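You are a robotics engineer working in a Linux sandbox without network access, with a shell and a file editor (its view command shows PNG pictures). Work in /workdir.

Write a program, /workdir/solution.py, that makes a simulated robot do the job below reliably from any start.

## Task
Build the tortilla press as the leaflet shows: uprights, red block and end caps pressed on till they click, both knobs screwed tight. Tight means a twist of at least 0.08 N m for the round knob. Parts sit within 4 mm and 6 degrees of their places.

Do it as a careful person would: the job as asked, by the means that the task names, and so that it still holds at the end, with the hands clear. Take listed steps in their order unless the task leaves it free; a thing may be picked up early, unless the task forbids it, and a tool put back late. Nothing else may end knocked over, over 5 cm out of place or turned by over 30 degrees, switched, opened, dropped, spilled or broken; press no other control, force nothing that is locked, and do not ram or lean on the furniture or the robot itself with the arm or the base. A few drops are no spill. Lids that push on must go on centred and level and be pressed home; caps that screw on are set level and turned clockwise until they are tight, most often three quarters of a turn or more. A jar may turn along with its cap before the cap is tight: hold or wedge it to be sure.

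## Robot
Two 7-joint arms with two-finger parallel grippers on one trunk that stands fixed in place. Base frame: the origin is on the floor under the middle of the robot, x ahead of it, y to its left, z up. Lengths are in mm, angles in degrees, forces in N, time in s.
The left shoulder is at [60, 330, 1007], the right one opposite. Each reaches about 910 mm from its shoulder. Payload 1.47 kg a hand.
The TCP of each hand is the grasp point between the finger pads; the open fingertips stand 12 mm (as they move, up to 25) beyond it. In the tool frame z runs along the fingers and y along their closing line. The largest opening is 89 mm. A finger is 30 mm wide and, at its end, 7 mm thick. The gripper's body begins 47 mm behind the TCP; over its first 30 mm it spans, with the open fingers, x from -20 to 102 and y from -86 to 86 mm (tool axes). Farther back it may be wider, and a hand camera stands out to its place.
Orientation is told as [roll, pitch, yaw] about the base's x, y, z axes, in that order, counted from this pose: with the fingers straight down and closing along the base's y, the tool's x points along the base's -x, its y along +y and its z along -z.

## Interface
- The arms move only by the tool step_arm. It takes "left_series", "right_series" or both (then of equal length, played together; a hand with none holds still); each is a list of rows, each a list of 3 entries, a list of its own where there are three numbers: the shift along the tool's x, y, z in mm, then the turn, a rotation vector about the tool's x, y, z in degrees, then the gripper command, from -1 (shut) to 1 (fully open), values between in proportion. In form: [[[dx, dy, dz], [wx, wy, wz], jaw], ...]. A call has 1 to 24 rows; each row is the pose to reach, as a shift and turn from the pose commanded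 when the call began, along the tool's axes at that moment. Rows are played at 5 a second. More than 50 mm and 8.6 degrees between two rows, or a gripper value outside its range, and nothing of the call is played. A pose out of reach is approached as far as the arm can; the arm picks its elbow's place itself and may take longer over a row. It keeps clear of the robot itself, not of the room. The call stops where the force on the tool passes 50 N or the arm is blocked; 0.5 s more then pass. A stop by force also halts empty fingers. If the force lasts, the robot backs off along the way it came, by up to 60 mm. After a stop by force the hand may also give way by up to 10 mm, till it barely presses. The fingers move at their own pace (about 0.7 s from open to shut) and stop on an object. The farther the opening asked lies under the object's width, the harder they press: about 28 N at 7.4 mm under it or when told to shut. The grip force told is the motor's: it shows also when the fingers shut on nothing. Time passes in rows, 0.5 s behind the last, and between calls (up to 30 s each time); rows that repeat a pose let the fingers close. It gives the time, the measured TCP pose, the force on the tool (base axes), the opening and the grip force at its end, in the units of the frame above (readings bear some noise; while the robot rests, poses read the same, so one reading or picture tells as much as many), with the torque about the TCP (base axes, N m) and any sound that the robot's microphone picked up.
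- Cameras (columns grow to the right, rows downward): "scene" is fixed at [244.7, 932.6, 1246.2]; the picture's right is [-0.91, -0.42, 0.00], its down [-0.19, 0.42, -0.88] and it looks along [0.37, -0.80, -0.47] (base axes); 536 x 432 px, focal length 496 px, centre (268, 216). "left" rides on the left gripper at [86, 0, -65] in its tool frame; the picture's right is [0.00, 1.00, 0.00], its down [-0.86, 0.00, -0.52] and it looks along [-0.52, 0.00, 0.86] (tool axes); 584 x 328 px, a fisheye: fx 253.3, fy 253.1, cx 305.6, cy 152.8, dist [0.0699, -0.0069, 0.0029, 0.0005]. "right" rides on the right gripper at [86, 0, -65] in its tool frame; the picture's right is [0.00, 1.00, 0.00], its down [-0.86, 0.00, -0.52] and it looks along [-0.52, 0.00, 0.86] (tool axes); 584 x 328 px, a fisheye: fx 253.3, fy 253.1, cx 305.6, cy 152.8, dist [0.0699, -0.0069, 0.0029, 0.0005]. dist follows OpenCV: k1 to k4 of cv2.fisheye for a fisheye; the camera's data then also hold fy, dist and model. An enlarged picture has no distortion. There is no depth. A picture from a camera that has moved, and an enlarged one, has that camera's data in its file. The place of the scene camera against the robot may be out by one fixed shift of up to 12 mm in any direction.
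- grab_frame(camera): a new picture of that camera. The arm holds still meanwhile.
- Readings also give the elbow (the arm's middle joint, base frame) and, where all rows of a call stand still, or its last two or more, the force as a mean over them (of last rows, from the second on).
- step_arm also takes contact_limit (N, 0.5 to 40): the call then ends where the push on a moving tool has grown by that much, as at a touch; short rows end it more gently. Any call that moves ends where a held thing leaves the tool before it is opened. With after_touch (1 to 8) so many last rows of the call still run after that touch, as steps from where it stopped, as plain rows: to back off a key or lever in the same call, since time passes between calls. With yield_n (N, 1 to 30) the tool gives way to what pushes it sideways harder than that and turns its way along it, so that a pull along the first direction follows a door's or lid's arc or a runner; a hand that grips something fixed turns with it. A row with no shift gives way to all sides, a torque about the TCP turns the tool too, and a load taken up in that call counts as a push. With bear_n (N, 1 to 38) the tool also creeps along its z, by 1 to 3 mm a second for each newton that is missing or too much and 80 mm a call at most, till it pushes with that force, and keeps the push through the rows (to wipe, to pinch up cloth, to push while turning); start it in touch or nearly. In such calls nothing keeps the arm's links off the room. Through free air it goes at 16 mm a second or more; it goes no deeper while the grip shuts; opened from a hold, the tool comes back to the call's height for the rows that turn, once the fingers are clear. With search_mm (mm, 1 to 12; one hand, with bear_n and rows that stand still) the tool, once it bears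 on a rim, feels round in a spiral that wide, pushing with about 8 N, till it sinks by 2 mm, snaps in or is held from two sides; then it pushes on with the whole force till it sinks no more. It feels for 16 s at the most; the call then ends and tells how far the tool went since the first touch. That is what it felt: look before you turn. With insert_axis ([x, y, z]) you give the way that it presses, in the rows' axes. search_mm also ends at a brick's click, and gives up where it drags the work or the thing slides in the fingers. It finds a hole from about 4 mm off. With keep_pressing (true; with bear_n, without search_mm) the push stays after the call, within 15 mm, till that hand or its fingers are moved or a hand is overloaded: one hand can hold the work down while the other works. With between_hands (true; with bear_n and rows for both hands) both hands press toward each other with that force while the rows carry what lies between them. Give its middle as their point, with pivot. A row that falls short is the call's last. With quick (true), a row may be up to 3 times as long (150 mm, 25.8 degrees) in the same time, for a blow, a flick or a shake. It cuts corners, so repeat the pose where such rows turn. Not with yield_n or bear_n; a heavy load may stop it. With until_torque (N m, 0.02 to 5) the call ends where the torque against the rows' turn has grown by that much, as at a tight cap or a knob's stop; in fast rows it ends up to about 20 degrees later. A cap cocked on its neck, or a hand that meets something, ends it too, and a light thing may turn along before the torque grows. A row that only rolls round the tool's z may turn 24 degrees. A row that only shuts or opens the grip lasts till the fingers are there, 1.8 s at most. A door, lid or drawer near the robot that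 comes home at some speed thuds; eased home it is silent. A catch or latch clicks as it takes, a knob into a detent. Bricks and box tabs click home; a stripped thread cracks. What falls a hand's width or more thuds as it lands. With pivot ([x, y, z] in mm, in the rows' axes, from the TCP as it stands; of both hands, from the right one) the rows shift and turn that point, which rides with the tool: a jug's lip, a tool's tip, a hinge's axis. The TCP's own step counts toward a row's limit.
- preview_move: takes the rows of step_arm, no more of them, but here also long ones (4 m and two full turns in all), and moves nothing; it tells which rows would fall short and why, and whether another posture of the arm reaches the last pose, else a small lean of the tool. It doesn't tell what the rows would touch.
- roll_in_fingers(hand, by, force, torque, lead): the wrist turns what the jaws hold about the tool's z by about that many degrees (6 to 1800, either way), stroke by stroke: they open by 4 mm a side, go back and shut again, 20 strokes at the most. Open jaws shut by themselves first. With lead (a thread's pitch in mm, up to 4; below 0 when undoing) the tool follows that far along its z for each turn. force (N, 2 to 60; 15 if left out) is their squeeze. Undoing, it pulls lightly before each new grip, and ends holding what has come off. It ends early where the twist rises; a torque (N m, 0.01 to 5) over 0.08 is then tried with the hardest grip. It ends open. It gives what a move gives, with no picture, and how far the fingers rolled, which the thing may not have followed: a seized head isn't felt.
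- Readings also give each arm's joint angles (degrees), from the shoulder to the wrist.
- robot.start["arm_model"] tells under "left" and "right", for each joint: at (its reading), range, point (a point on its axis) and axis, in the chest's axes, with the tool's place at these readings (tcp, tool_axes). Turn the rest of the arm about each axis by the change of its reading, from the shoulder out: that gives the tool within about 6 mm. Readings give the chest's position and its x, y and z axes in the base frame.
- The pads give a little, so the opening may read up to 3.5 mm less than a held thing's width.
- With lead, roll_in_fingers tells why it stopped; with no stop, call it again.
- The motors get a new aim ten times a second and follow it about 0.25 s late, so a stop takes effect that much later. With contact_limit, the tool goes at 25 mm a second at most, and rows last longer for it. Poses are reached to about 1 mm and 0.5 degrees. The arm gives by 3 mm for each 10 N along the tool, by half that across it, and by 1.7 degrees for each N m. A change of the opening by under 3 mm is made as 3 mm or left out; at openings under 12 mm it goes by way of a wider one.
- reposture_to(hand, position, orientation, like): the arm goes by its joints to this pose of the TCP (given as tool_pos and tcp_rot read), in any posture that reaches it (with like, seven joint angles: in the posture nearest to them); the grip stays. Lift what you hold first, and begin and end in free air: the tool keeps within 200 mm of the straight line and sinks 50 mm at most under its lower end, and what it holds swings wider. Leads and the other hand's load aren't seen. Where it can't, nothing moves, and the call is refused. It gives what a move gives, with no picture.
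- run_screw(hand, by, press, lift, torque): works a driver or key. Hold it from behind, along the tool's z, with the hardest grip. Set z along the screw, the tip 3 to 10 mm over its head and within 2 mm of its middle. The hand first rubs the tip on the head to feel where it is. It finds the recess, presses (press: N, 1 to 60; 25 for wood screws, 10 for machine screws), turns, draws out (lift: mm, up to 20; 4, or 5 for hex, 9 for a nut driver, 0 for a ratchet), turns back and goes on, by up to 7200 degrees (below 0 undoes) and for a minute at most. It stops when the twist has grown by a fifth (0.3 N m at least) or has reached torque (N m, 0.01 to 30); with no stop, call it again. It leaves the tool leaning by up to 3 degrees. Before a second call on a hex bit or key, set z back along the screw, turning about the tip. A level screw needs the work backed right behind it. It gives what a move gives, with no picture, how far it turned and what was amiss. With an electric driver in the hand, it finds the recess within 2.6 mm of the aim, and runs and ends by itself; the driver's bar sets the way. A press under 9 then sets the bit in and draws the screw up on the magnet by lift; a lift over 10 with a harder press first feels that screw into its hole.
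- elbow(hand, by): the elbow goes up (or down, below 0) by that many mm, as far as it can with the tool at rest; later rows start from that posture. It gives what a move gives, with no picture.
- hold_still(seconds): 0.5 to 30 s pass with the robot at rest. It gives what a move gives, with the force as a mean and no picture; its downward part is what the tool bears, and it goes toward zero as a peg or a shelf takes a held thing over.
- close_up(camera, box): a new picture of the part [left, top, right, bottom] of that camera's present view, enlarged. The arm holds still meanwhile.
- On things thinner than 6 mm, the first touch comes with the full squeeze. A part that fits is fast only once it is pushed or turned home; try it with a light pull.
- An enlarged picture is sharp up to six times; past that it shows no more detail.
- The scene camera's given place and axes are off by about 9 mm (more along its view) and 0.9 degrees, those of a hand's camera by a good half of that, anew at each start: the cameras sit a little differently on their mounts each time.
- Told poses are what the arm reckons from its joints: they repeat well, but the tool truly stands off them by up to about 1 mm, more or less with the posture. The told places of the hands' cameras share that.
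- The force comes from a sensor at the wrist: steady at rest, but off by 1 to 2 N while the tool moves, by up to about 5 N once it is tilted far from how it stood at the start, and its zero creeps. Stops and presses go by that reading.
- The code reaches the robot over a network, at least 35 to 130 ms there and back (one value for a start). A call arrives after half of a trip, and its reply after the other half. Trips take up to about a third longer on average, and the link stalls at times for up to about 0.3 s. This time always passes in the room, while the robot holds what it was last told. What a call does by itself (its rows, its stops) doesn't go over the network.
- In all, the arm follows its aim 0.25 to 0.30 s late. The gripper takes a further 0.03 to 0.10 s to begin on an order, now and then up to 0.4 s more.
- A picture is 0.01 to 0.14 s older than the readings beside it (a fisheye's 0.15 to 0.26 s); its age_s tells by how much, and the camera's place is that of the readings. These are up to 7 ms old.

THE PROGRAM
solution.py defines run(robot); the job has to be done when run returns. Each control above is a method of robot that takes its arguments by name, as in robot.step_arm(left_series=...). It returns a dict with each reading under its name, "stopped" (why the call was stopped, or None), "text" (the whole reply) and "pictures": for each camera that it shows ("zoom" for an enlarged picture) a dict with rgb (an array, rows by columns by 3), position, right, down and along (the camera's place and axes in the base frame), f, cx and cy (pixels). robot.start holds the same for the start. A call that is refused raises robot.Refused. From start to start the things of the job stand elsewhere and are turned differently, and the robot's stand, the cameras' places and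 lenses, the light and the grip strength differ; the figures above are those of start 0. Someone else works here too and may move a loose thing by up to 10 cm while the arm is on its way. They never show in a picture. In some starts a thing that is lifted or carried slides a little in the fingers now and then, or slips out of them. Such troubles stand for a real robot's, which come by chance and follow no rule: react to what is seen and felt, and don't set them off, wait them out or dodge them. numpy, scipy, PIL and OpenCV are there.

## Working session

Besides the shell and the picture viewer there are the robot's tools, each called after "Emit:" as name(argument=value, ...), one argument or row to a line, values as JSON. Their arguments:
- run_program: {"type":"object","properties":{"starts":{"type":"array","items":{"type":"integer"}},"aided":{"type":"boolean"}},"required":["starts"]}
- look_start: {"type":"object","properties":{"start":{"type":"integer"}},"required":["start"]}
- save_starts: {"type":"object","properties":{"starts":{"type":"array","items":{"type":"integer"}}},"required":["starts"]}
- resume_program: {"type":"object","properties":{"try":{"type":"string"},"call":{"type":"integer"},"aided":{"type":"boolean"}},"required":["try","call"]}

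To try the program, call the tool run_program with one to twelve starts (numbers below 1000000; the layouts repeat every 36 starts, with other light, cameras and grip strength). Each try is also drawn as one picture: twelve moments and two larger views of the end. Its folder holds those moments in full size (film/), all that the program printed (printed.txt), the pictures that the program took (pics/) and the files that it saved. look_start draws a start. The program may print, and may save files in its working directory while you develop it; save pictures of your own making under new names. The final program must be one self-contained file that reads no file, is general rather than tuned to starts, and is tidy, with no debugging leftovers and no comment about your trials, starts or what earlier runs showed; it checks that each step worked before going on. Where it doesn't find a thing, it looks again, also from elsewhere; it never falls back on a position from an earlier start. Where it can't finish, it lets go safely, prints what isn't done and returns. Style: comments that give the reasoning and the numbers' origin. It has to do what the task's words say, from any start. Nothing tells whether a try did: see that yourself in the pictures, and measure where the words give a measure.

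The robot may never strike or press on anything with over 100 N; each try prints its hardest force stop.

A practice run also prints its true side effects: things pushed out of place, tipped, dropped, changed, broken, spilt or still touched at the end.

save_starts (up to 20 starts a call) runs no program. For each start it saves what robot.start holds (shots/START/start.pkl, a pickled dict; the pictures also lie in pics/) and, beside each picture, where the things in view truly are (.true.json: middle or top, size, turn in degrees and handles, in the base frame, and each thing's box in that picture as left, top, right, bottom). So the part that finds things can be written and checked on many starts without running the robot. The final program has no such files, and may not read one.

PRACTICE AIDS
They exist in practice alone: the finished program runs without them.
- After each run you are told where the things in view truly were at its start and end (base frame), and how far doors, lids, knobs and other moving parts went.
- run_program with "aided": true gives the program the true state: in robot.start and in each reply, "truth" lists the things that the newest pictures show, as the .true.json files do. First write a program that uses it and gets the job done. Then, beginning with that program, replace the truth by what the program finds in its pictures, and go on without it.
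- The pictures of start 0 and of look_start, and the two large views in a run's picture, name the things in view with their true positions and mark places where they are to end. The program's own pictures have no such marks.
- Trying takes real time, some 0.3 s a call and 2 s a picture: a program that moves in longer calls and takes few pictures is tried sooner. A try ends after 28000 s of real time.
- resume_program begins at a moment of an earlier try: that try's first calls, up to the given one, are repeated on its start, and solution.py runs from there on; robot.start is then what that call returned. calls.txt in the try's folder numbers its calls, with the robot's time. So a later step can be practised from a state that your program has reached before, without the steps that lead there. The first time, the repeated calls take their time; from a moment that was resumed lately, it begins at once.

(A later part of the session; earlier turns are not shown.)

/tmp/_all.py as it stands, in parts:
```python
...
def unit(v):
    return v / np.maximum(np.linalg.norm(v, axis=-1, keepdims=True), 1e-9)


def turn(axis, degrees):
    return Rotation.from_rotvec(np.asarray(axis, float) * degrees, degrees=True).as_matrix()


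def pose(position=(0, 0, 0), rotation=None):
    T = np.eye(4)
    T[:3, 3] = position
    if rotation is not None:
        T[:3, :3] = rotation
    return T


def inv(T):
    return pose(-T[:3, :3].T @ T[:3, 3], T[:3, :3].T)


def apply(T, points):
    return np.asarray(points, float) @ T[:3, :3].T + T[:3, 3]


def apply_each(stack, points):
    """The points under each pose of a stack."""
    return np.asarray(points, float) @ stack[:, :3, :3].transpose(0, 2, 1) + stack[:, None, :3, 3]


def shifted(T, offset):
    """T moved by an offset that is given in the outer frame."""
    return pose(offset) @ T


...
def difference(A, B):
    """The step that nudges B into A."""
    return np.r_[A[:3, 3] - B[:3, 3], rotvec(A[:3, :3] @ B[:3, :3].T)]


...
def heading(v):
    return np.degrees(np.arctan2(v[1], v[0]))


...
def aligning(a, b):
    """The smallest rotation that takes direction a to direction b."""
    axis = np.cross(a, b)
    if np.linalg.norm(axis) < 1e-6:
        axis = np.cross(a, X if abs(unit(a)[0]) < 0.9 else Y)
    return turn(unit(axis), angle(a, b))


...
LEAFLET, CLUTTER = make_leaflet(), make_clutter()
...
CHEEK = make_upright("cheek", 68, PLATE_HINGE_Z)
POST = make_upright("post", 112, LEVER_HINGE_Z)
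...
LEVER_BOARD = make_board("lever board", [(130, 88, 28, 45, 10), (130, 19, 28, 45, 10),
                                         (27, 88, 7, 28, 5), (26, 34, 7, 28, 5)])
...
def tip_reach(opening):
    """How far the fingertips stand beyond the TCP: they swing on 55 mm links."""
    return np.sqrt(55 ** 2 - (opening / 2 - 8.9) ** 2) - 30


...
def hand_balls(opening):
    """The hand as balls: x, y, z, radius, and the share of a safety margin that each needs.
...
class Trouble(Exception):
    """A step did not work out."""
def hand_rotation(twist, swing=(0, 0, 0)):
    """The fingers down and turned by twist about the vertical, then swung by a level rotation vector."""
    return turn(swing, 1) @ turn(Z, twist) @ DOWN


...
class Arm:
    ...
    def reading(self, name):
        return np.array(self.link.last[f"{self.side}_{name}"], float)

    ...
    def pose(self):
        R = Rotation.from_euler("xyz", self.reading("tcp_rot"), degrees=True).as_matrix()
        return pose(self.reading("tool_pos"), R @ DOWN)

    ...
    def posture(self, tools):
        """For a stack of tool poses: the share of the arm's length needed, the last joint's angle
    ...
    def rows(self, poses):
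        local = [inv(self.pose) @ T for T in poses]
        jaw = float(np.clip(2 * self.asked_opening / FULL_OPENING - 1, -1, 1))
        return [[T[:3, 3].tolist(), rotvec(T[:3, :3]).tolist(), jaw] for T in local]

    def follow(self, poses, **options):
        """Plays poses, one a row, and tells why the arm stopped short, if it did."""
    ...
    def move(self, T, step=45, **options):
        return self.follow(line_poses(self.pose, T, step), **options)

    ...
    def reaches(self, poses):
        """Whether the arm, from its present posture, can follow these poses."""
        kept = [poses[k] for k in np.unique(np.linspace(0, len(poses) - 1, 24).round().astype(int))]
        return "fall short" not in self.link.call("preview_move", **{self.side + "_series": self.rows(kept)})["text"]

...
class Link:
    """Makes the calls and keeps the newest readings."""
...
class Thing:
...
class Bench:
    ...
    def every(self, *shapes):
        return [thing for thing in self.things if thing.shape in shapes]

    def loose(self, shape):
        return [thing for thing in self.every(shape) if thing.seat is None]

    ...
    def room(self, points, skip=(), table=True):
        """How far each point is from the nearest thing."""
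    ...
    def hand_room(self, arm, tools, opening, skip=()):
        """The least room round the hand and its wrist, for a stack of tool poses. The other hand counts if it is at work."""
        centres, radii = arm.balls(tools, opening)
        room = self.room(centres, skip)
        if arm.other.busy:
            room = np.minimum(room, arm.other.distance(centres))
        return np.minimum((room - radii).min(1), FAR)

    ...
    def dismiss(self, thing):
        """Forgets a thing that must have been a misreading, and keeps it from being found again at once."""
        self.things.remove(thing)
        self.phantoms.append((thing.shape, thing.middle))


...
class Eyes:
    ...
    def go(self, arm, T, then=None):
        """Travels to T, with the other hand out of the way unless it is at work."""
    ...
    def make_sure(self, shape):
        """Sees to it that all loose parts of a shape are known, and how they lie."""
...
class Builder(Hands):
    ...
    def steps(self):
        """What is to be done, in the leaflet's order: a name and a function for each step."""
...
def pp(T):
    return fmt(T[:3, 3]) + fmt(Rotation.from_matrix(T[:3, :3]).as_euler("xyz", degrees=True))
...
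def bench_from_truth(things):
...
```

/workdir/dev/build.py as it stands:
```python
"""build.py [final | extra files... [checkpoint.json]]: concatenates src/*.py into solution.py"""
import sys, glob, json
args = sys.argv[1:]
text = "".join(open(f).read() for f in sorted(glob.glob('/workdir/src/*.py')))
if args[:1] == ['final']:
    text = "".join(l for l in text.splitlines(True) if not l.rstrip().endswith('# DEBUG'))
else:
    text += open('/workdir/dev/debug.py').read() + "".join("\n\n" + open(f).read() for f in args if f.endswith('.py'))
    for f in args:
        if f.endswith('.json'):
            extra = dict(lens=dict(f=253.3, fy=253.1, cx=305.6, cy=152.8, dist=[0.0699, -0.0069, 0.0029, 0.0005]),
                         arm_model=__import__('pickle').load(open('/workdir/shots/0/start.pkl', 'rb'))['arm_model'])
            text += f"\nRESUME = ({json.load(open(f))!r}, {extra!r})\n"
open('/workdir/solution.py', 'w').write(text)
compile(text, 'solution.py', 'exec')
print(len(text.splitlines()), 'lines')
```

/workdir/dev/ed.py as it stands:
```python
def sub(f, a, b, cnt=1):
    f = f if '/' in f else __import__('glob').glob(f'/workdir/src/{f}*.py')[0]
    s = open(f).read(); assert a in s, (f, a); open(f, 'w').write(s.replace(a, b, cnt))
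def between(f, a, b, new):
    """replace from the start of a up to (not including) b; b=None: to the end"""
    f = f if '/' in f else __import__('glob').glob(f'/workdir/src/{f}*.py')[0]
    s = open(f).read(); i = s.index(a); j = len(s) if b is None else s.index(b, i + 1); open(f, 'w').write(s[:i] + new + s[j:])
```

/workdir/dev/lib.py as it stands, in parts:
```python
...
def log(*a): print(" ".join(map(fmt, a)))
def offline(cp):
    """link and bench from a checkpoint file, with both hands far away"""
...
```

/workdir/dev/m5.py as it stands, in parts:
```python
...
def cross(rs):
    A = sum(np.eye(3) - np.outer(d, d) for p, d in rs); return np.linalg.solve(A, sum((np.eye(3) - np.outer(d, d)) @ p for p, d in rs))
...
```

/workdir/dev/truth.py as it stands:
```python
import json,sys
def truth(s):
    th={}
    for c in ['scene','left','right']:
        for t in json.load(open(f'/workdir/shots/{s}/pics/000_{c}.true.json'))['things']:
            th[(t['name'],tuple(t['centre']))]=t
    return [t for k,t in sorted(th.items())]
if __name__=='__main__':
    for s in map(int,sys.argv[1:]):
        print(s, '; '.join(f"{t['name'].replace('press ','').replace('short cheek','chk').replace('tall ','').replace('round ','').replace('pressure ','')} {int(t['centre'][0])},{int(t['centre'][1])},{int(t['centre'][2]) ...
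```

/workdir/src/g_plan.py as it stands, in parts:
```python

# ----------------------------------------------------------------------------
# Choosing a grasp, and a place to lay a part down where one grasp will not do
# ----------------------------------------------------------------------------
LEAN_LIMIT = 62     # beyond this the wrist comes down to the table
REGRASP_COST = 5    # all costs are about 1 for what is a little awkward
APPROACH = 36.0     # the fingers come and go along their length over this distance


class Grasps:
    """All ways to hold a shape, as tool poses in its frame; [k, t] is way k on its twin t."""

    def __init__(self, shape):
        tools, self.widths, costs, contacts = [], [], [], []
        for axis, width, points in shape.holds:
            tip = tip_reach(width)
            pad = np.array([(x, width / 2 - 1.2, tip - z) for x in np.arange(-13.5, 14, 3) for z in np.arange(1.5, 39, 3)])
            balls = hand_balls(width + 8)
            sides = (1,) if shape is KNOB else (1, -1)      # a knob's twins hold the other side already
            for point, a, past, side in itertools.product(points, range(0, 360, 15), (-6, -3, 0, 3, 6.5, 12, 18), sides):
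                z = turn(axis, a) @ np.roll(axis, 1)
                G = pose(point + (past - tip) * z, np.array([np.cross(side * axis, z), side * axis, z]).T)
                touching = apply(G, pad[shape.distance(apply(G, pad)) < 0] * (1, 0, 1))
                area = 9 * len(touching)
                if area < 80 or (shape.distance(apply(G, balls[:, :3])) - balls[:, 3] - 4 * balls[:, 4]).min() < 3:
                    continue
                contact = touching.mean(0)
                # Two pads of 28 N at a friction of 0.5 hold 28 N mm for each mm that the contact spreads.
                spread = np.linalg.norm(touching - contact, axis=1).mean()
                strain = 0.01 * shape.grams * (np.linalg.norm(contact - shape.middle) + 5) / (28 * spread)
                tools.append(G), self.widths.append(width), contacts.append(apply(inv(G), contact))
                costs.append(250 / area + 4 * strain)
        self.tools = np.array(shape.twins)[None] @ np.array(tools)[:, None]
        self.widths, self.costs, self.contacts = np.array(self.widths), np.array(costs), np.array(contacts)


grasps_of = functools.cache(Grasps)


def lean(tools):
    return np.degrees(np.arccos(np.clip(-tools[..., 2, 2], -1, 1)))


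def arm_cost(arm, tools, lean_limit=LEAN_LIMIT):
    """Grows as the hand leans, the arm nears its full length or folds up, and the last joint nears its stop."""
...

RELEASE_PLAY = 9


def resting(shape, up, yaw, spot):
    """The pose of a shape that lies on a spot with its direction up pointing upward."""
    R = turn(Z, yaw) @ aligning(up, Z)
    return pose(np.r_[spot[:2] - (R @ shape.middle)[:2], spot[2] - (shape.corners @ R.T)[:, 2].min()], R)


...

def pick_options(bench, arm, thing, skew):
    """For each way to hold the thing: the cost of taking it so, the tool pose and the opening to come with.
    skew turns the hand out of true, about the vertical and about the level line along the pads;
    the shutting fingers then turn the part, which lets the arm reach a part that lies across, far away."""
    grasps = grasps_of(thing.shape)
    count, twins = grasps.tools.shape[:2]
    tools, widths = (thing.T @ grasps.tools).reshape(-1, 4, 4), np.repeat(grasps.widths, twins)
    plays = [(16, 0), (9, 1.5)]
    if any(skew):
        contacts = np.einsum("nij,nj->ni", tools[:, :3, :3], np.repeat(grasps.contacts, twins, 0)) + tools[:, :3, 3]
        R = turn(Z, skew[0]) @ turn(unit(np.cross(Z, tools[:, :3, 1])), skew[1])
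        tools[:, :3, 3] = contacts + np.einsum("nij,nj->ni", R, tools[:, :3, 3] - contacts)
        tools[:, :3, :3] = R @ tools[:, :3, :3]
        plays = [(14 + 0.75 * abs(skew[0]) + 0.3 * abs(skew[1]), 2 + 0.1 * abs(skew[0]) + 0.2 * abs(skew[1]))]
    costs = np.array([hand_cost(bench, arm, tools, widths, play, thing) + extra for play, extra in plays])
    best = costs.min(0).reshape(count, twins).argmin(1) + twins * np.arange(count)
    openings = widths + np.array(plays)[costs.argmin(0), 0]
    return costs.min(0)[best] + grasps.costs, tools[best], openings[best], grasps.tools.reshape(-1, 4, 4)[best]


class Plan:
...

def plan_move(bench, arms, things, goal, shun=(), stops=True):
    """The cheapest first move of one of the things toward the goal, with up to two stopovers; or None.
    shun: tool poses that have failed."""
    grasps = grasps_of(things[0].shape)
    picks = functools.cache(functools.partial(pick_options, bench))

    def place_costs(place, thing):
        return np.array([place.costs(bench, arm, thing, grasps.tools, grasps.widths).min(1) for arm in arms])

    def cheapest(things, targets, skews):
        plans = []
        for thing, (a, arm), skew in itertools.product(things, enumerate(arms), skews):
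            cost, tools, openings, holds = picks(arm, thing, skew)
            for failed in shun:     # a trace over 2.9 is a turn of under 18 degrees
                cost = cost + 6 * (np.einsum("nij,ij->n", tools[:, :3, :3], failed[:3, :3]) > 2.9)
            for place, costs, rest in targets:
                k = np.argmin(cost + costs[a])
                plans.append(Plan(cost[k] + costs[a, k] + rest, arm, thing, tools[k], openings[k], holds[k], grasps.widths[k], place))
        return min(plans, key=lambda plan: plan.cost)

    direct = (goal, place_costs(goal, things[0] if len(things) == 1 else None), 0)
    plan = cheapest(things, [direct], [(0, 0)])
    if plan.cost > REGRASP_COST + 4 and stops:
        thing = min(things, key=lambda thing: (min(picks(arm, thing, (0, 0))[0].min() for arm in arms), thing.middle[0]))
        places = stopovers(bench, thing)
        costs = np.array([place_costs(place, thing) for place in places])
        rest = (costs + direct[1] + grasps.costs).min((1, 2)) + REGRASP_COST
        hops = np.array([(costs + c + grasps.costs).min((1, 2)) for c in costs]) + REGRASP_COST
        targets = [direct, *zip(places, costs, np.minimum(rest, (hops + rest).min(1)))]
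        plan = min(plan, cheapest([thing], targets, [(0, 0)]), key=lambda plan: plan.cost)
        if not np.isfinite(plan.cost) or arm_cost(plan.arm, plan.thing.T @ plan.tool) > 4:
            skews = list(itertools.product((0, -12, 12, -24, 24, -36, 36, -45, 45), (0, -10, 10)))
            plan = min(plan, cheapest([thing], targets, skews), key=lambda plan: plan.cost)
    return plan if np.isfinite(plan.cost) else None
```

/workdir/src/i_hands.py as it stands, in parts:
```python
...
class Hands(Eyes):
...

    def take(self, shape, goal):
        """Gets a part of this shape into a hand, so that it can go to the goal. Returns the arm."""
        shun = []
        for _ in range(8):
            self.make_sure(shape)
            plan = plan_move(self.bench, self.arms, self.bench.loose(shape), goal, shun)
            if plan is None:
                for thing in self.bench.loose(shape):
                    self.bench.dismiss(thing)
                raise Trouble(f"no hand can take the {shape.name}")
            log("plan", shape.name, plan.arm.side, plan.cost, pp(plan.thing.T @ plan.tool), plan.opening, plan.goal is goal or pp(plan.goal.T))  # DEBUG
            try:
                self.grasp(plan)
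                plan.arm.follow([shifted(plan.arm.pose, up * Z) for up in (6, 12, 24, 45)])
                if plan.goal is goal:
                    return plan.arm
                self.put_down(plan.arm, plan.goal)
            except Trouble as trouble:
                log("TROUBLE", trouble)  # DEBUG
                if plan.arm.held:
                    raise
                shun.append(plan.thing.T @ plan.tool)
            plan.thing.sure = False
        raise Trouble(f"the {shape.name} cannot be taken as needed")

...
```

```bash
cd /workdir; sed -n 64,87p src/b_shape.py; sed -n 196,246p src/c_parts.py; grep -n "^def " src/a_geom.py src/h_find.py; sed -n '/^def settle/,/^def candidates/p;/^def judge/,/^def /p' src/h_find.py | head -70
```

```text
            self.spot(colour, vec(x, y, z0 + share * (z1 - z0)) + radius * out, out)

    def done(self):
        self.samples = np.array(self.samples).reshape(-1, 15)
        self.spots = np.array(self.spots).reshape(-1, 8)
        corners = [low + vec(*share) * (high - low) for low, high in self.boxes
                   for share in itertools.product((0, 1), repeat=3)]
        corners += [centre + turn(Z, a) @ vec(radius, 0, side * half) for centre, radius, half in self.rods
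                    for a in range(0, 360, 30) for side in (-1, 1)]
        self.corners = np.array(corners)
        self.core = np.array([low + share * (high - low) for low, high in self.boxes for share in (0.3, 0.5, 0.7)]
                             + [centre for centre, _, _ in self.rods])
        self.middle = (self.corners.min(0) + self.corners.max(0)) / 2
        self.radius = np.linalg.norm(self.corners - self.middle, axis=1).max()
        return self

    def distance(self, points):
        """Signed distance from the surface, below 0 inside."""
        offsets = [np.abs(points - (low + high) / 2) - (high - low) / 2 for low, high in self.boxes]
        for centre, radius, half in self.rods:
            d = points - centre
            offsets.append(np.stack([np.hypot(d[..., 0], d[..., 1]) - radius, np.abs(d[..., 2]) - half], -1))
        return np.min([np.linalg.norm(np.maximum(q, 0), axis=-1) + np.minimum(q.max(-1), 0) for q in offsets], 0)

def knuckle(opening):
    """(y, z) of the outer corner of a finger's linkage."""
    table = (0, 22, 53, 89)
    return np.interp(opening, table, (52, 63, 76, 87)), np.interp(opening, table, (-37, -43, -52, -68))


def hand_shape(opening, whole=False):
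    """The parts of the hand that stand in its own camera's view; or the whole of it, with camera and wrist."""
    s, half, tip = Shape("hand"), opening / 2, tip_reach(opening)
    for side in (-1, 1):
        for x, y0, y1, z0, z1 in ((15, 0, 7, -40, 0), (8, 7, 13, -45, -7), (14, 3, 20, -75, -39), (12, 15, 45, -75, -48)):
            low, high = sorted((side * (half + y0), side * (half + y1)))
            s.box((-x, low, tip + z0), (x, high, tip + z1), weight=0)
    s.box((-25, -55, -150), (19, 55, -49), weight=0)
    if whole:
        s.box((-30, -55, -150), (30, 55, -52), weight=0)
        s.box((70, -18, -95), (110, 18, -52), weight=0)
        s.box((-55, -20, -150), (80, 20, -88), weight=0)
        s.box((-42, -42, -330), (42, 42, -150), weight=0)
    return s.done()


def make_fingertips():
    """The outline of the open pads as the hand's own camera sees it: the tip and the far side of each."""
    s, half, tip = Shape("fingertips", 1.5), FULL_OPENING / 2, tip_reach(FULL_OPENING) - 2.1
    for side in (-1, 1):
        s.line(vec(-10, side * half, tip), vec(10, side * half, tip), -side * Y, -FLAT * Z, kind=HOLE)
        s.line(vec(-14.5, side * half, tip - 5), vec(-14.5, side * half, tip - 22), -side * Y, FLAT * X, kind=HOLE)
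        s.box((-14, side * (half + 3) - 2, tip - 40), (14, side * (half + 3) + 2, tip - 1), weight=0)
    return s.done()


FINGERTIPS = make_fingertips()


def hand_balls(opening):
    """The hand as balls: x, y, z, radius, and the share of a safety margin that each needs.
    The pads are known best and have to come closest."""
    half, tip = opening / 2, tip_reach(opening)
    corner_y, corner_z = knuckle(opening)
    finger = [(x, half + 3.5, tip - z, 3.5, 0) for x in (-11.5, -4, 4, 11.5) for z in (3.5, 11, 19, 27, 36)]
    finger += [(0, half + 6.5, tip - z, 6.5, 0.1) for z in (13, 22, 31, 40)]
    finger += [(x, half + y, tip - z, 7.5, 0.2) for x in (-6, 6) for y, z in ((12, 46), (21, 53), (29, 60))]
    finger += [(0, corner_y - 8, corner_z - 2, 9, 0.4), (0, (corner_y + half + 21) / 2, (corner_z + tip - 62) / 2, 9, 0.4)]
    balls = finger + [(x, -y, z, r, share) for x, y, z, r, share in finger]
    balls += [(x, y, -59, 13, 0.4) for x in (-8, 15) for y in (-40, -20, 0, 20, 40)]
    balls += [(0, y, z, r, 1) for y in (-25, 0, 25) for z, r in ((-85, 30), (-120, 36))]
    balls += [(-43, 0, z, 20, 1) for z in (-112, -138)]
    balls += [(90, 0, -72, 21, 0.6), (68, 0, -94, 11, 1), (50, 0, -108, 11, 1)]
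    balls += [(0, 0, z, 43, 1) for z in (-160, -195, -230, -260)]
    return np.array(balls)
src/a_geom.py:18:def vec(*values):
src/a_geom.py:22:def unit(v):
src/a_geom.py:26:def turn(axis, degrees):
src/a_geom.py:30:def pose(position=(0, 0, 0), rotation=None):
src/a_geom.py:38:def inv(T):
src/a_geom.py:42:def apply(T, points):
src/a_geom.py:46:def apply_each(stack, points):
src/a_geom.py:51:def shifted(T, offset):
src/a_geom.py:56:def nudged(T, step):
src/a_geom.py:61:def rotvec(R):
src/a_geom.py:65:def difference(A, B):
src/a_geom.py:70:def gap(A, B):
src/a_geom.py:76:def angle(a, b):
src/a_geom.py:80:def heading(v):
src/a_geom.py:84:def wrap(degrees):
src/a_geom.py:88:def aligning(a, b):
src/h_find.py:108:def colour_share(shape, T, views, screens):
src/h_find.py:130:def judge(bench, thing, T, views, spread=(5, 5, 4, 8, 8, 6), spans=(6, 3, 1.5)):
src/h_find.py:148:def engaged(shape, T, seats=None):
src/h_find.py:156:def variants(shape, T):
src/h_find.py:167:def settle(bench, thing, T, views):
src/h_find.py:187:def candidates(bench, chart, thing, count, floors, yaws=(0, 360)):
src/h_find.py:197:def search(bench, chart, shape, count, floors):
src/h_find.py:209:def find_furniture(bench, chart):
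src/h_find.py:221:def find_clutter(bench, chart):
src/h_find.py:229:def base_in(view):
src/h_find.py:253:def mount_from(views, near, guess):
def judge(bench, thing, T, views, spread=(5, 5, 4, 8, 8, 6), spans=(6, 3, 1.5)):
    """Fits the thing from the guess T. Returns how good the result is, up to 1, and the pose."""
    shape, screens = thing.shape, bench.screens([thing], apply(T, thing.shape.middle))
    if shape is LEAFLET:    # its edges tell little about its height and slope
        spread = (8, 8, 0.5, 0.2, 0.2, 4)
    edges, T = fit(alone(shape), T, views, spread, spans, screens)
    quality = 0.7 * edges + 0.3 * colour_share(shape, T, views, screens)
    if shape.holds and not engaged(shape, inv(bench.press) @ T):
        # It can neither float nor lie inside something else. The boards' frames are hollow, so they may be entered.
        outline = apply(T, np.r_[shape.corners, shape.samples[::2, :3], shape.core])
        sunk = -bench.room(outline, [thing] + bench.every(*FLAT_THINGS)).min()
        quality -= 0.06 * (max(sunk - 2.5, 0) + max(bench.room(outline, [thing]).min() - 4, 0))
        # A part that no picture shows whole is easily made up of other things' edges, or of the leaflet's print.
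        leaflets = [(LEAFLET, leaflet.T) for leaflet in bench.every(LEAFLET)]
        quality -= 0.3 * (1 - np.any([view.shows(outline, 3, leaflets) for view in views], 0).mean())
    return quality, T


def engaged(shape, T, seats=None):
def settle(bench, thing, T, views):
    """Judges a guess and its variants, and returns the best."""
    middle = apply(T, thing.shape.middle)
    views = sorted((view for view in views if view.shows(apply(T, thing.shape.samples[:, :3])).mean() > 0.15),
                   key=lambda view: np.linalg.norm(view.camera[:3, 3] - middle) / view.focal ** 0.3)[:4]
    if not views:
        return 0.0, T
    best = judge(bench, thing, T, views)
    if thing.shape.holds and best[0] > 0.35:
        for _ in range(2):
            middle = apply(best[1], thing.shape.middle)
            flipped = pose(middle, turn(Z, 180)) @ pose(-middle) @ best[1]
            tries = [flipped] + variants(thing.shape, best[1])
            better = best_of(judge(bench, thing, guess, views) for guess in tries)
            if better[0] < best[0] + 0.01:
                break
            best = better
    return best


def candidates(bench, chart, thing, count, floors, yaws=(0, 360)):
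```

```bash
cd /workdir; cat > /tmp/e1.py <<'EOF'
exec(open('/workdir/dev/ed.py').read())
sub('g', '''APPROACH = 36.0     # the fingers come and go along their length over this distance
''', '''APPROACH = 36.0     # the fingers come and go along their length over this distance
RELEASE_PLAY = 9    # they open by this much to let a part go
SKEWS = tuple(itertools.product((0, -12, 12, -24, 24, -36, 36, -45, 45), (0, -10, 10)))
''')
sub('g', '''RELEASE_PLAY = 9


def resting''', '''def resting''')
sub('g', '''        tools, self.widths, costs, contacts = [], [], [], []
''', '''        rows = []
''')
between('g', '''                tools.append(G), self.widths''', '''

grasps_of''', '''                rows.append((G, width, area, apply(inv(G), contact), 250 / area + 4 * strain))
        tools, self.widths, self.areas, self.contacts, self.costs = map(np.array, zip(*rows))
        self.tools = np.array(shape.twins)[None] @ tools[:, None]
''')
sub('g', '''def pick_options(bench, arm, thing, skew):''', '''def pick_options(bench, arm, thing, skew=(0, 0)):''')
sub('g', '''    the shutting fingers then turn the part, which lets the arm reach a part that lies across, far away."""''',
 '''    the shutting fingers then turn the part. That is a last resort, as it may shove what lies beside it."""''')
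sub('g', '''    return costs.min(0)[best] + grasps.costs, tools[best], openings[best], grasps.tools.reshape(-1, 4, 4)[best]
''', '''    shallow = np.where(grasps.areas < 80 + 12 * abs(skew[1]), np.inf, 0)    # 10 degrees raise one pad by 6 mm
    return costs.min(0)[best] + grasps.costs + shallow, tools[best], openings[best], grasps.tools.reshape(-1, 4, 4)[best]
''')
sub('g', '''def plan_move(bench, arms, things, goal, shun=(), stops=True):''', '''def plan_move(bench, arms, things, goal, shun=(), stops=True, skews=((0, 0),)):''')
sub('g', '''    def cheapest(things, targets, skews):''', '''    def cheapest(things, targets):''')
between('g', '''    plan = cheapest(things, [direct], [(0, 0)])''', '''        places = stopovers''', '''    plan = cheapest(things, [direct])
    if plan.cost > REGRASP_COST + 4 and stops:
        thing = min(things, key=lambda thing: min(picks(arm, thing, skew)[0].min() for arm in arms for skew in skews))
''')
between('g', '''        plan = min(plan, cheapest([thing], targets, [(0, 0)])''', '''    return plan if np.isfinite''', '''        plan = min(plan, cheapest([thing], targets), key=lambda plan: plan.cost)
''')
open('/workdir/src/g_plan.py', 'a').write('''

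# ----------------------------------------------------------------------------
# Pushing a part to where it can be taken. The hand reaches far only by leaning outward, and it can
# lean only along its pads; so a far part has to point at the robot. Others lie too close together.
# ----------------------------------------------------------------------------
def slide(thing, point, way):
    """The poses, 5 mm apart, of a lying part whose point is pushed along a level way. The friction
    on it acts about as if it were gathered on a ring of three quarters of its radius."""
    T, ring = thing.T, 0.75 * thing.shape.radius
    for pushed in range(0, 80, 5):
        middle = apply(T, thing.shape.middle)
        lever = (point + pushed * way - middle) * (1, 1, 0)
        shift = 5 * (ring ** 2 * way + lever * (lever @ way)) / (ring ** 2 + lever @ lever)
        T = pose(middle + shift, turn(Z, np.degrees(np.cross(lever, shift)[2]) / ring ** 2)) @ pose(-middle) @ T
        yield T


def push_lines(thing):
    """Points on the sides of a part, with level ways to push them that are square enough for a finger not to slip."""
    def distance(points):
        return thing.shape.distance(apply(inv(thing.T), points))

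    outline = apply(thing.T, thing.shape.corners) - thing.middle
    along = heading(thing.T[:3, np.ptp(thing.shape.corners, axis=0).argmax()])
    for bearing, share in itertools.product(range(0, 360, 30), (0, -0.7, 0.7)):
        way, across = turn(Z, along + bearing)[:, :2].T
        line = thing.middle + share * (outline @ across).max() * across + np.arange(-thing.shape.radius - 4, 30)[:, None] * way
        inside = np.flatnonzero(distance(line) < 0)
        if len(inside) and distance(line[inside[0]] - 5 * way) > 3.2:
            yield line[inside[0]], way


def push_tools(arm, thing, point, way):
    """Tool poses, upright or leaning outward, with the shut fingertips 5 mm short of a point and 4 mm deeper."""
    out = heading(point - arm.shoulder)
    leans = [(0, 0), *itertools.product((25, 45, 58), (-30, 0, 30))]
    tools = np.array([pose(point, hand_rotation(out + bearing + twist, tilt * turn(Z, out + bearing) @ -Y))
                      for tilt, bearing in leans for twist in (90, 180, 270)])
    balls = hand_balls(0)
    tools[:, :3, 3] -= tip_reach(0) * tools[:, :3, 2]
    tools[:, 2, 3] += point[2] - 4 - (apply_each(tools, balls[:, :3])[..., 2] - balls[:, 3]).min(1)
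    for _ in range(40):
        close = (thing.shape.distance(apply_each(inv(thing.T) @ tools, balls[:, :3])) - balls[:, 3]).min(1) < 5
        tools[close, :3, 3] -= 1.5 * way
    return tools[~close]


def hardship(bench, arms, thing):
    """The cost of the best grasp; if there is none, it is a hundred times the share of its length that an arm needs."""
    tools = (thing.T @ grasps_of(thing.shape).tools).reshape(-1, 4, 4)
    tools = tools[lean(tools) < LEAN_LIMIT]
    return min(min(pick_options(bench, arm, thing)[0].min(), 100 * arm.posture(tools)[0].min(initial=2)) for arm in arms)


def plan_push(bench, arms, things):
    """The push that best helps to take one of the things, or None:
    the arm, the thing, the tool's pose before it, the tool's shift, and where the thing should end."""
    options = []
    for thing in things:
        rest, outline = Bench(), np.r_[thing.shape.corners, thing.shape.samples[::2, :3]]
        rest.table, rest.things = bench.table, [other for other in bench.things if other is not thing]
        heights, before = apply(thing.T, outline)[:, 2], hardship(bench, arms, thing)
        if np.ptp(heights) > 45:    # on end, it would topple
            continue
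        # What it lies on may touch its foot, so only the part of it above that needs room.
        outline = outline[heights > heights.min() + 3]
        least = min(rest.room(apply(thing.T, outline)).min() - 1, 2)
        for (point, way), arm in itertools.product(push_lines(thing), arms):
            tools = push_tools(arm, thing, point, way)
            costs = arm_cost(arm, tools)
            for k, T in enumerate(slide(thing, point, way)):
                shift = 5 * (k + 2) * way
                for stack in (tools, pose(shift) @ tools)[k > 0:]:
                    costs = np.where(rest.hand_room(arm, stack, 0) > 2.5, np.maximum(costs, arm_cost(arm, stack)), np.inf)
                if not np.isfinite(costs).any() or rest.room(apply(T, outline)).min() < least:
                    break
                after = hardship(rest, arms, Thing(thing.shape, T)) if k % 3 == 0 and k else np.inf
                if after < before - 3:
                    options.append((after + costs.min() / 2 + k / 10, (arm, thing, tools[costs.argmin()], shift, T)))
    return min(options, key=lambda option: option[0])[1] if options else None
''')
between('i', '''    def take(self, shape, goal):''', '''            log("plan"''', '''    def shove(self, arm, thing, tool, shift, T):
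        """Pushes a thing along with shut fingertips. It weighs under 1 N, so 4 N mean that something is in the way."""
        arm.asked_opening, thing.sure = 0, False
        log("push", thing.shape.name, pp(tool), shift, pp(thing.T), pp(T))  # DEBUG
        self.go(arm, shifted(tool, 25 * Z), shifted(tool, shift))
        if not arm.move(tool, 3, contact_limit=4) and not arm.shift(shift, 4, contact_limit=4):
            thing.T = T
        log("  pushed", difference(arm.pose, shifted(tool, shift)))  # DEBUG
        arm.follow([shifted(arm.pose, up * Z - 4 * unit(shift)) for up in (2, 15, 40)])

    def take(self, shape, goal):
        """Gets a part of this shape into a hand, so that it can go to the goal. Returns the arm."""
        shun = []
        for tries in range(9):
            self.make_sure(shape)
            things = self.bench.loose(shape)
            plan = plan_move(self.bench, self.arms, things, goal, shun)
            push = None if plan or tries > 5 else plan_push(self.bench, self.arms, things)
            if push:
                self.shove(*push)
                continue
            plan = plan or plan_move(self.bench, self.arms, things, goal, shun, skews=SKEWS)
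            if plan is None:
                for thing in things:
                    self.bench.dismiss(thing)
                raise Trouble(f"no hand can take the {shape.name}")
''')
EOF
cat dev/ed.py; python3 /tmp/e1.py; cat > /tmp/tp.py <<'EOF'
exec(open('/workdir/dev/lib.py').read())
for f, shape in ((9,'first_cheek'),CHEEK),((9,'second_cheek'),POST),((9,'first_post'),POST),((0,'first_post'),POST),((18,'second_cheek'),POST),((23,'first_post'),POST),((4,'first_post'),POST):
    link, bench = offline(glob.glob(f'/workdir/runs/031_start{f[0]}/cp_*the_{f[1]}.json')[0])
    things = bench.loose(shape); t0 = time.time()
    print(f, [(pp(t.T), round(hardship(bench, link.arms, t), 1)) for t in things])
    push = plan_push(bench, link.arms, things)
    if push:
        arm, thing, tool, shift, T = push; a = pp(thing.T); thing.T = T
        log("   ", arm.side, a, "->", pp(T), "tool", pp(tool), shift, arm.posture(shifted(tool, shift))[0], hardship(bench, link.arms, thing), time.time() - t0)
    else: print("   none", time.time() - t0)
EOF
python3 /tmp/tp.py | sed 's/np.float64//g'
```

```text
def sub(f, a, b, cnt=1):
    f = f if '/' in f else __import__('glob').glob(f'/workdir/src/{f}*.py')[0]
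    s = open(f).read(); assert a in s, (f, a); open(f, 'w').write(s.replace(a, b, cnt))
def between(f, a, b, new):
    """replace from the start of a up to (not including) b; b=None: to the end"""
    f = f if '/' in f else __import__('glob').glob(f'/workdir/src/{f}*.py')[0]
    s = open(f).read(); i = s.index(a); j = len(s) if b is None else s.index(b, i + 1); open(f, 'w').write(s[:i] + new + s[j:])
(9, 'first_cheek') [('[558.5 350 759.3][90.3 -0.4 178.5]', (65.3))]
    left [558.5 350 759.3][90.3 -0.4 178.5] -> [565.9 319 759.3][90.3 -0.4 -166.7] tool [547.2 404.8 779.6][-180 0 -83.7] [-1 -40 0] 0.63 1.18 16.00
(9, 'second_cheek') [('[847.4 -274 750.1][89.9 2.1 11.7]', (110.2)), ('[834.6 -393.4 755.4][89.5 -17.7 171.4]', (117.9))]
   none 3.8031442165374756
(9, 'first_post') [('[847.4 -274 750.1][89.9 2.1 11.7]', (110.2))]
    right [847.4 -274 750.1][89.9 2.1 11.7] -> [844.7 -234.9 750.1][89.9 2.1 32.6] tool [837.7 -349.2 772.4][180 -45 0.1] [17.3 52.2 0] 0.89 101.19 1.99
(0, 'first_post') [('[861.7 -268.8 749.1][89.9 -2.9 -164.8]', (111.8))]
    right [861.7 -268.8 749.1][89.9 -2.9 -164.8] -> [870.2 -325 749.1][89.9 -2.9 -127.5] tool [836.5 -203.4 771.4][180 -45 38.3] [-21.7 -82.2 0] 0.88 5.03 4.07
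(18, 'second_cheek') [('[859.1 -290.1 748.9][89.4 -2.6 -156.2]', (105.4)), ('[837.3 -363.1 753.8][89.7 -18.6 -161.8]', (108.6))]
    right [859.1 -290.1 748.9][89.4 -2.6 -156.2] -> [849.8 -297.5 748.9][89.4 -2.6 -144.1] tool [872.3 -235.5 771.2][180 -45 5.9] [-22.9 -10.1 0] 0.89 96.60 3.34
(23, 'first_post') [('[880.7 -376.1 755.8][93.5 11.5 19.2]', (111.3))]
    right [880.7 -376.1 755.8][93.5 11.5 19.2] -> [878.1 -359.7 755.8][93.5 11.5 26.7] tool [880.5 -449.5 778.1][180 -45 -6.6] [5 24.5 0] 0.94 106.58 1.91
(4, 'first_post') [('[766.8 -267 756.2][90.3 24.8 -2.5]', (110.2))]
   none 1.378875732421875
```

```bash
cd /workdir; cat > /tmp/e2.py <<'EOF'
exec(open('/workdir/dev/ed.py').read())
between('g', '''def slide(thing, point, way):''', '''def hardship(''', '''def slide(thing, point, way):
    """The poses, 5 mm apart, of a lying part whose point is pushed along a level way, for as long as the finger
    stays within 40 degrees of square to its side. The friction of the table acts about as if it were gathered
    on a ring of three quarters of the part's radius."""
    T, ring = thing.T, 0.75 * thing.shape.radius
    for pushed in range(0, 80, 5):
        before, touch = thing.shape.distance(apply(inv(T), point + np.outer((pushed - 5, pushed), way)))
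        if before - touch < 5 * np.cos(np.radians(40)):
            return
        middle = apply(T, thing.shape.middle)
        lever = (point + pushed * way - middle) * (1, 1, 0)
        shift = 5 * (ring ** 2 * way + lever * (lever @ way)) / (ring ** 2 + lever @ lever)
        T = pose(middle + shift, turn(Z, np.degrees(np.cross(lever, shift)[2]) / ring ** 2)) @ pose(-middle) @ T
        yield T


def push_lines(thing):
    """Points on the sides of a part, at half of its height there, with level ways to push them."""
    shape, axes = thing.shape, thing.T[:3, :3].T
    sizes = np.ptp(shape.corners, axis=0)
    for normal, along in itertools.permutations(np.argsort(np.abs(axes[:, 2]))[:2]):
        for side, offset in itertools.product((-1, 1), {0, 11 - sizes[along] / 2, sizes[along] / 2 - 11}):
            point = thing.middle + side * sizes[normal] / 2 * axes[normal] + offset * axes[along]
            for bearing in (0, -22, 22):
                yield point, turn(Z, heading(-side * axes[normal]) + bearing) @ X


def push_tools(arm, thing, point, way):
    """Tool poses, upright or leaning outward, with the shut fingertips 5 mm short of a point
    and at least 6 mm under the top of the part."""
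    out, balls = heading(point - arm.shoulder), hand_balls(0)
    leans = [(0, 0), *itertools.product((25, 45, 58), (-30, 0, 30))]
    tools = np.array([pose(point + up * Z, hand_rotation(out + bearing + twist, tilt * turn(Z, out + bearing) @ -Y))
                      for up in (-4, 3) for tilt, bearing in leans for twist in (90, 180, 270)])
    lowest = (balls[:, :3] @ tools[:, 2, :3].T - balls[:, 3:4]).min(0)
    tools[:, :3, 3] -= np.c_[tip_reach(0) * tools[:, :2, 2], lowest]
    for _ in range(40):
        close = (thing.shape.distance(apply_each(inv(thing.T) @ tools, balls[:, :3])) - balls[:, 3]).min(1) < 5
        tools[close, :3, 3] -= 1.5 * way
    return tools[~close]


''')
sub('g', '''            costs = arm_cost(arm, tools)
            for k, T''', '''            costs = np.where(np.arange(len(tools)) < 0, 0, arm_cost(arm, tools))
            for k, T''')
sub('g', '''            costs = np.where(np.arange(len(tools)) < 0, 0, arm_cost(arm, tools))
''', '''            costs = arm_cost(arm, tools)
''')
EOF
python3 /tmp/e2.py; cat > /tmp/tq.py <<'EOF'
exec(open('/workdir/dev/lib.py').read())
n, name, idx = sys.argv[1], sys.argv[2], int(sys.argv[3])
link, bench = offline(glob.glob(f'/workdir/runs/031_start{n}/cp_*the_{name}.json')[0])
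thing = bench.loose(POST)[idx]; arm = link.arms[1]
rest, outline = Bench(), np.r_[thing.shape.corners, thing.shape.samples[::2, :3]]
rest.table, rest.things = bench.table, [other for other in bench.things if other is not thing]
heights = apply(thing.T, outline)[:, 2]; outline = outline[heights > heights.min() + 3]
least = min(rest.room(apply(thing.T, outline)).min() - 1, 2); log("least", least, pp(thing.T), [pp(t.T) for t in bench.every(LEVER_BOARD, LEAFLET)])
for point, way in push_lines(thing):
    tools = push_tools(arm, thing, point, way); costs = arm_cost(arm, tools); why = "cone"; k = -1; T = thing.T
    for k, T in enumerate(slide(thing, point, way)):
        shift = 5 * (k + 2) * way
        for stack in (tools, pose(shift) @ tools)[k > 0:]:
            reach = np.isfinite(np.maximum(costs, arm_cost(arm, stack))).sum()
            costs = np.where(rest.hand_room(arm, stack, 0) > 2.5, np.maximum(costs, arm_cost(arm, stack)), np.inf)
        if not np.isfinite(costs).any(): why = "hand room" if reach else "reach"; break
        if rest.room(apply(T, outline)).min() < least: why = "part room"; break
    if k > 1 or way[0] > .5: log(point, int(heading(way)), k, why, hardship(rest, [arm], Thing(POST, T)))
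EOF
python3 /tmp/tq.py 23 first_post 0;  python3 /tmp/tq.py 4 first_post 0
```

```text
least -1.05 [880.7 -376.1 755.8][93.5 11.5 19.2] ([694.6 -386 751.6][-0.9 -0.4 2.5] [920.2 -65 742.5][0.5 27.1 -6.3])
[863 -323.1 759.1] -71 12 part room 112.36
[863 -323.1 759.1] -93 11 cone 100.88
[863 -323.1 759.1] -49 11 cone 123.89
[856.5 -325.4 760.5] -71 12 part room 109.04
[856.5 -325.4 760.5] -93 9 cone 100.98
[856.5 -325.4 760.5] -49 13 part room 123.91
[869.4 -320.8 757.7] -71 12 part room 116.05
[869.4 -320.8 757.7] -93 13 part room 101.64
[869.4 -320.8 757.7] -49 9 cone 123.05
[898.5 -429.1 752.4] 108 3 part room 111.20
[898.5 -429.1 752.4] 86 5 part room 106.29
[898.5 -429.1 752.4] 130 2 part room 113.40
[892 -431.4 753.8] 108 6 part room 113.65
[892 -431.4 753.8] 86 7 part room 106.94
[892 -431.4 753.8] 130 2 part room 114.24
[904.9 -426.9 751] 108 2 part room 110.20
[904.9 -426.9 751] 86 4 part room 105.79
[864.1 -381.9 759.4] 19 15 reach 123.55
[864.1 -381.9 759.4] -2 13 reach 112.43
[864.1 -381.9 759.4] 41 13 part room 129.01
[849.8 -339.3 762.1] 19 12 cone 118.35
[849.8 -339.3 762.1] -2 15 cone 118.22
[849.8 -339.3 762.1] 41 5 cone 123.18
[878.3 -424.5 756.7] 19 11 reach 95.65
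[878.3 -424.5 756.7] -2 5 cone 101.93
[878.3 -424.5 756.7] 41 14 reach 6.03
[883.1 -327.7 754.9] -160 2 part room 104.25
[883.1 -327.7 754.9] 177 2 part room 104.08
[883.1 -327.7 754.9] -138 2 part room 105.44
least -1.11 [766.8 -267 756.2][90.3 24.8 -2.5] ([592.1 -283.4 750.4][0 -0.1 -3.3] [815.6 40 741.1][0.5 27.1 -2.8])
[769.3 -211.1 756.5] -92 15 cone 112.04
[769.3 -211.1 756.5] -114 3 part room 112.28
[769.3 -211.1 756.5] -70 9 part room 104.82
[763 -210.8 759.4] -92 15 cone 110.46
[763 -210.8 759.4] -114 3 part room 112.47
[763 -210.8 759.4] -70 14 cone 104.49
[775.7 -211.3 753.6] -92 6 part room 109.14
[775.7 -211.3 753.6] -114 3 part room 111.47
[775.7 -211.3 753.6] -70 6 part room 105.43
[764.2 -323 755.9] 87 15 cone 109.61
[764.2 -323 755.9] 65 7 part room 114.25
[764.2 -323 755.9] 109 2 part room 108.03
[757.9 -322.7 758.9] 87 15 cone 105.79
[757.9 -322.7 758.9] 65 14 cone 114.35
[757.9 -322.7 758.9] 109 3 part room 106.82
[770.6 -323.2 753] 87 14 part room 111.95
[770.6 -323.2 753] 65 5 part room 113.73
[770.6 -323.2 753] 109 2 part room 108.34
[750.5 -266.3 763.8] -2 15 cone 122.44
[750.5 -266.3 763.8] -24 11 cone 118.81
[750.5 -266.3 763.8] 19 11 cone 112.50
[752.5 -221.4 764] -2 10 cone 93.42
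[752.5 -221.4 764] -24 15 cone 88.45
[752.5 -221.4 764] 19 3 cone 104.87
[748.4 -311.3 763.5] -2 10 cone 103.45
[748.4 -311.3 763.5] -24 3 cone 112.03
[748.4 -311.3 763.5] 19 15 cone 99.37
```

```bash
cd /workdir; cat > /tmp/e3.py <<'EOF'
exec(open('/workdir/dev/ed.py').read())
between('g', '''            costs = arm_cost(arm, tools)
            for k, T''', '''    return min(options''', '''            costs, steps = finger_costs(rest, arm, tools), []
            for k, T in enumerate(slide(thing, point, way)):
                shift = 5 * (k + 2) * way
                costs = np.maximum(costs, finger_costs(rest, arm, pose(shift) @ tools))
                if not np.isfinite(costs).any() or rest.room(apply(T, outline)).min() < least:
                    break
                steps.append((costs.min() / 2 + k / 10, tools[costs.argmin()], shift, T))
            for cost, tool, shift, T in steps[:2:-3]:
                T = dropped(rest, thing.shape, T)
                after = hardship(rest, arms, Thing(thing.shape, T))
                if after < before - 3:
                    options.append((after + cost, (arm, thing, tool, shift, T)))
''')
sub('g', '''    options = []
    for thing in things:
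        rest, outline''', '''    def finger_costs(bench, arm, tools):
        return np.where(bench.hand_room(arm, tools, 0) > 2.5, arm_cost(arm, tools), np.inf)

    options = []
    for thing in things:
        rest, outline''')
sub('g', '''def push_lines(thing):''', '''def dropped(bench, shape, T):
    """A part that has been pushed off its prop comes to lie flat on the table."""
    up = max(np.r_[T[:3, :3].T, -T[:3, :3].T], key=lambda axis: axis[2])
    flat = pose(T[:3, 3], aligning(up, Z) @ T[:3, :3])
    flat = shifted(flat, (bench.table - apply(flat, shape.corners)[:, 2].min()) * Z)
    return flat if bench.room(apply(flat, shape.samples[:, :3]), table=False).min() > 0 else T


def push_lines(thing):''')
EOF
python3 /tmp/e3.py; python3 /tmp/tp.py | sed 's/np.float64//g'
```

```text
(9, 'first_cheek') [('[558.5 350 759.3][90.3 -0.4 178.5]', (65.3))]
    left [558.5 350 759.3][90.3 -0.4 178.5] -> [564.3 306.9 759.3][90.3 -0.4 -169.4] tool [552.9 405.1 779.5][180 0 -83.7] [-1.3 -50 0] 0.64 1.18 23.65
(9, 'second_cheek') [('[847.4 -274 750.1][89.9 2.1 11.7]', (110.2)), ('[834.6 -393.4 755.4][89.5 -17.7 171.4]', (117.9))]
    right [834.6 -393.4 755.4][89.5 -17.7 171.4] -> [866 -427.9 750.1][90 0 125.2] tool [799.7 -341.4 783.6][180 -45 -1.2] [73.1 -43.3 0] 0.92 92.79 10.15
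(9, 'first_post') [('[847.4 -274 750.1][89.9 2.1 11.7]', (110.2))]
    right [847.4 -274 750.1][89.9 2.1 11.7] -> [877.5 -266 750.1][90 0 52.3] tool [817.3 -322.8 780.1][180 -45 0.6] [68.6 14.2 0] 0.94 94.00 6.34
(0, 'first_post') [('[861.7 -268.8 749.1][89.9 -2.9 -164.8]', (111.8))]
    right [861.7 -268.8 749.1][89.9 -2.9 -164.8] -> [891.2 -258.9 750.3][90 0 -124.2] tool [827.4 -320.4 773.6][135 0 90.9] [67.6 18.3 0] 0.95 6.56 9.81
(18, 'second_cheek') [('[859.1 -290.1 748.9][89.4 -2.6 -156.2]', (105.4)), ('[837.3 -363.1 753.8][89.7 -18.6 -161.8]', (108.6))]
    right [859.1 -290.1 748.9][89.4 -2.6 -156.2] -> [847.3 -288.9 749.6][90 0 -140.4] tool [867.3 -242.7 777.9][180 -45 6.3] [-30 -1 0] 0.87 7.06 12.28
(23, 'first_post') [('[880.7 -376.1 755.8][93.5 11.5 19.2]', (111.3))]
    right [880.7 -376.1 755.8][93.5 11.5 19.2] -> [901.8 -338.7 755.8][93.5 11.5 58.3] tool [855.6 -424.1 783.9][-180 -58 -6.6] [56.4 49.4 0] 0.96 94.86 8.65
(4, 'first_post') [('[766.8 -267 756.2][90.3 24.8 -2.5]', (110.2))]
    right [766.8 -267 756.2][90.3 24.8 -2.5] -> [801.6 -297.2 756.2][90.3 24.8 -48.9] tool [732.8 -218.6 794.2][180 -25 8.9] [77.4 -35.2 0] 0.90 88.45 7.49
```

```bash
cd /workdir; cat > dev/x11.py <<'EOF'
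def run(robot):
    link = Link(robot); bench = bench_from_truth(robot.start["truth"]); b = Builder(link, bench); arm = link.arms[1]
    arm.asked_opening = 0
    for lean_, bearing, twist in ((45, 0, 180), (50, 35, 180), (30, -30, 90)):
        R = hand_rotation(bearing + twist, lean_ * turn(Z, bearing) @ -Y)
        def at(s):
            T = pose((700, -330, 850), R)
            while arm.posture(T)[0] < s: T = shifted(T, 0.5 * X)
            return T
        b.go(arm, at(0.93))
        for s in (0.965, 0.975, 0.985, 0.992):
            T = at(s); ok = arm.reaches([T]); t = link.last["t"]
            st = arm.move(T, 4, contact_limit=4)
            log(lean_, s, T[0, 3], ok, st, difference(arm.pose, T), arm.reading("joint angles"), link.last["t"] - t)
        log("back", arm.move(shifted(at(0.93), 30 * Z)), difference(arm.pose, shifted(at(0.93), 30 * Z)), arm.reading("joint angles"))
    log(np.array(arm.model["range"]))
EOF
python3 dev/build.py dev/x11.py
```

```text
2844 lines
```

Emit:
run_program(
  starts=[18],
  aided=true,
)

```text
start 18: the program ran to its end; ended at 44 s after 40 calls; force stops 0; side effects: none; picture: runs/033_start18/film.png
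truly, at the start (base frame, mm): press base middle [625.0, -6.0, 757.0], turned -92.0 degrees; press plate middle [681.0, 417.0, 769.0], turned -66.0 degrees; press lever middle [593.0, -431.0, 768.0], turned -12.0 degrees; long pin middle [641.0, -245.0, 760.0], turned -85.0 degrees; short pin middle [639.0, -299.0, 760.0], turned -85.0 degrees; short cheek middle [555.0, 380.0, 759.0], turned 165.0 degrees; short cheek middle [476.0, 405.0, 759.0], turned 176.0 degrees; tall post middle [837.0, -363.0, 754.0], turned -162.0 degrees; tall post middle [859.0, -290.0, 749.0], turned -156.0 degrees; pressure block middle [799.0, 243.0, 766.0], turned -97.0 degrees; red end cap middle [517.0, -256.0, 760.0], turned -85.0 degrees; red end cap middle [521.0, -310.0, 760.0], turned -85.0 degrees; round knob middle [514.0, 297.0, 766.0], turned -88.0 degrees; round knob middle [638.0, 245.0, 766.0], turned 46.0 degrees; press lever board middle [640.0, -333.0, 750.0], turned -85.0 degrees; press plate board middle [640.0, 335.0, 750.0], turned -90.0 degrees
truly, at the end (base frame, mm): press base middle [625.0, -6.0, 757.0], turned -92.0 degrees; press plate middle [681.0, 417.0, 769.0], turned -66.0 degrees; press lever middle [593.0, -431.0, 768.0], turned -12.0 degrees; long pin middle [641.0, -245.0, 760.0], turned -85.0 degrees; short pin middle [639.0, -299.0, 760.0], turned -85.0 degrees; short cheek middle [555.0, 380.0, 759.0], turned 165.0 degrees; short cheek middle [476.0, 405.0, 759.0], turned 176.0 degrees; tall post middle [837.0, -363.0, 754.0], turned -162.0 degrees; tall post middle [859.0, -290.0, 749.0], turned -156.0 degrees; pressure block middle [799.0, 243.0, 766.0], turned -97.0 degrees; red end cap middle [517.0, -256.0, 760.0], turned -85.0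 degrees; red end cap middle [521.0, -310.0, 760.0], turned -85.0 degrees; round knob middle [514.0, 297.0, 766.0], turned -88.0 degrees; round knob middle [638.0, 245.0, 766.0], turned 46.0 degrees; press lever board middle [640.0, -333.0, 750.0], turned -85.0 degrees; yellow t-shirt middle [969.0, -534.0, 775.0], its own corners (two of the hem, then the upper outer ends) [[889.0, -530.0, 742.0], [964.0, -512.0, 741.0], [986.0, -633.0, 741.0], [909.0, -462.0, 743.0]], the middle of its top edge [1061.0, -587.0, 742.0], 17% lying open
```

```bash
cd /workdir; cat runs/033_start18/log.txt | cut -c1-170
```

```text
unwind right [8.1 12.1 25 91.5 -5.2 77.6 -146.3] False
45 0.96 914.00 True None [-0.9 -0.4 -1.1 -0.1 0.1 -0.2] [0.7 66.7 -1.3 53.5 2 14.9 -0.9] 2.00
45 0.97 920.50 True None [0.6 0.4 1.3 -0.1 0 -0.2] [0.8 69.5 -1.4 47.8 2 17.7 -0.7] 1.30
45 0.98 927.00 True None [0 0.3 -0.4 0 0 0.4] [0.3 72.7 -0.7 42.3 1.9 20 -1.5] 1.10
45 0.99 931.50 True None [-0.6 -0.1 -0.8 -0.1 0 -0.1] [0.6 75.3 -1.4 37.4 1.8 22.3 -0.5] 1.10
back None [-0.2 -0.1 0 0.2 -0.4 -0.2] [0.7 56.7 -0.9 66.9 2.2 11 -1.2]
50 0.96 889.00 True None [0.1 -0.5 -0.3 0.3 0.1 0.1] [-25.7 71.3 42.8 56.8 -0.1 24.8 -56.4] 1.90
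50 0.97 895.50 True None [-0.5 -0.2 -0.8 -0.2 0.2 0] [-23.9 72.6 41.9 52.9 -0.5 26.6 -55.9] 1.20
50 0.98 902.00 True None [-0.3 0.5 -0.1 0.3 -0.1 0] [-22.3 74.7 42 48.2 -0.4 28.5 -56.1] 1.30
50 0.99 906.50 True None [0.6 -0.2 1.1 -0.4 -0.3 0.1] [-20.6 76.2 41.3 44.1 -0.8 30.1 -56] 1.20
back None [0.9 1.1 0.2 0.1 0 -0.2] [-30.5 63.2 43.9 69.1 1 21.1 -55]
30 0.96 859.00 True None [-0.2 -0.1 0 0 -0.1 0] [19.1 64.8 -32.6 53.4 15.6 41.8 120.9] 2.00
30 0.97 865.50 True None [0.2 -0.4 0.8 0.1 -0.2 0] [17.6 67.1 -32.4 48.5 15.5 43.9 121.4] 1.20
30 0.98 872.00 True None [-0.4 0.9 -0.9 0.3 0.3 0.1] [15.5 70.2 -31.9 41.9 15.5 47.3 121.9] 1.10
30 0.99 876.50 True None [0.2 -0.7 0.9 -0.4 0 -0.4] [14 72.9 -32.3 36.1 14.9 49.9 123.4] 1.20
back None [-0.2 0.8 -1.1 0.3 -0.1 0.2] [23.3 56.2 -33.8 65.5 15 39 119.3]
[-175 175 -116 118 -175 175 -3 181 -175 175 -95 178 -175 175]
```

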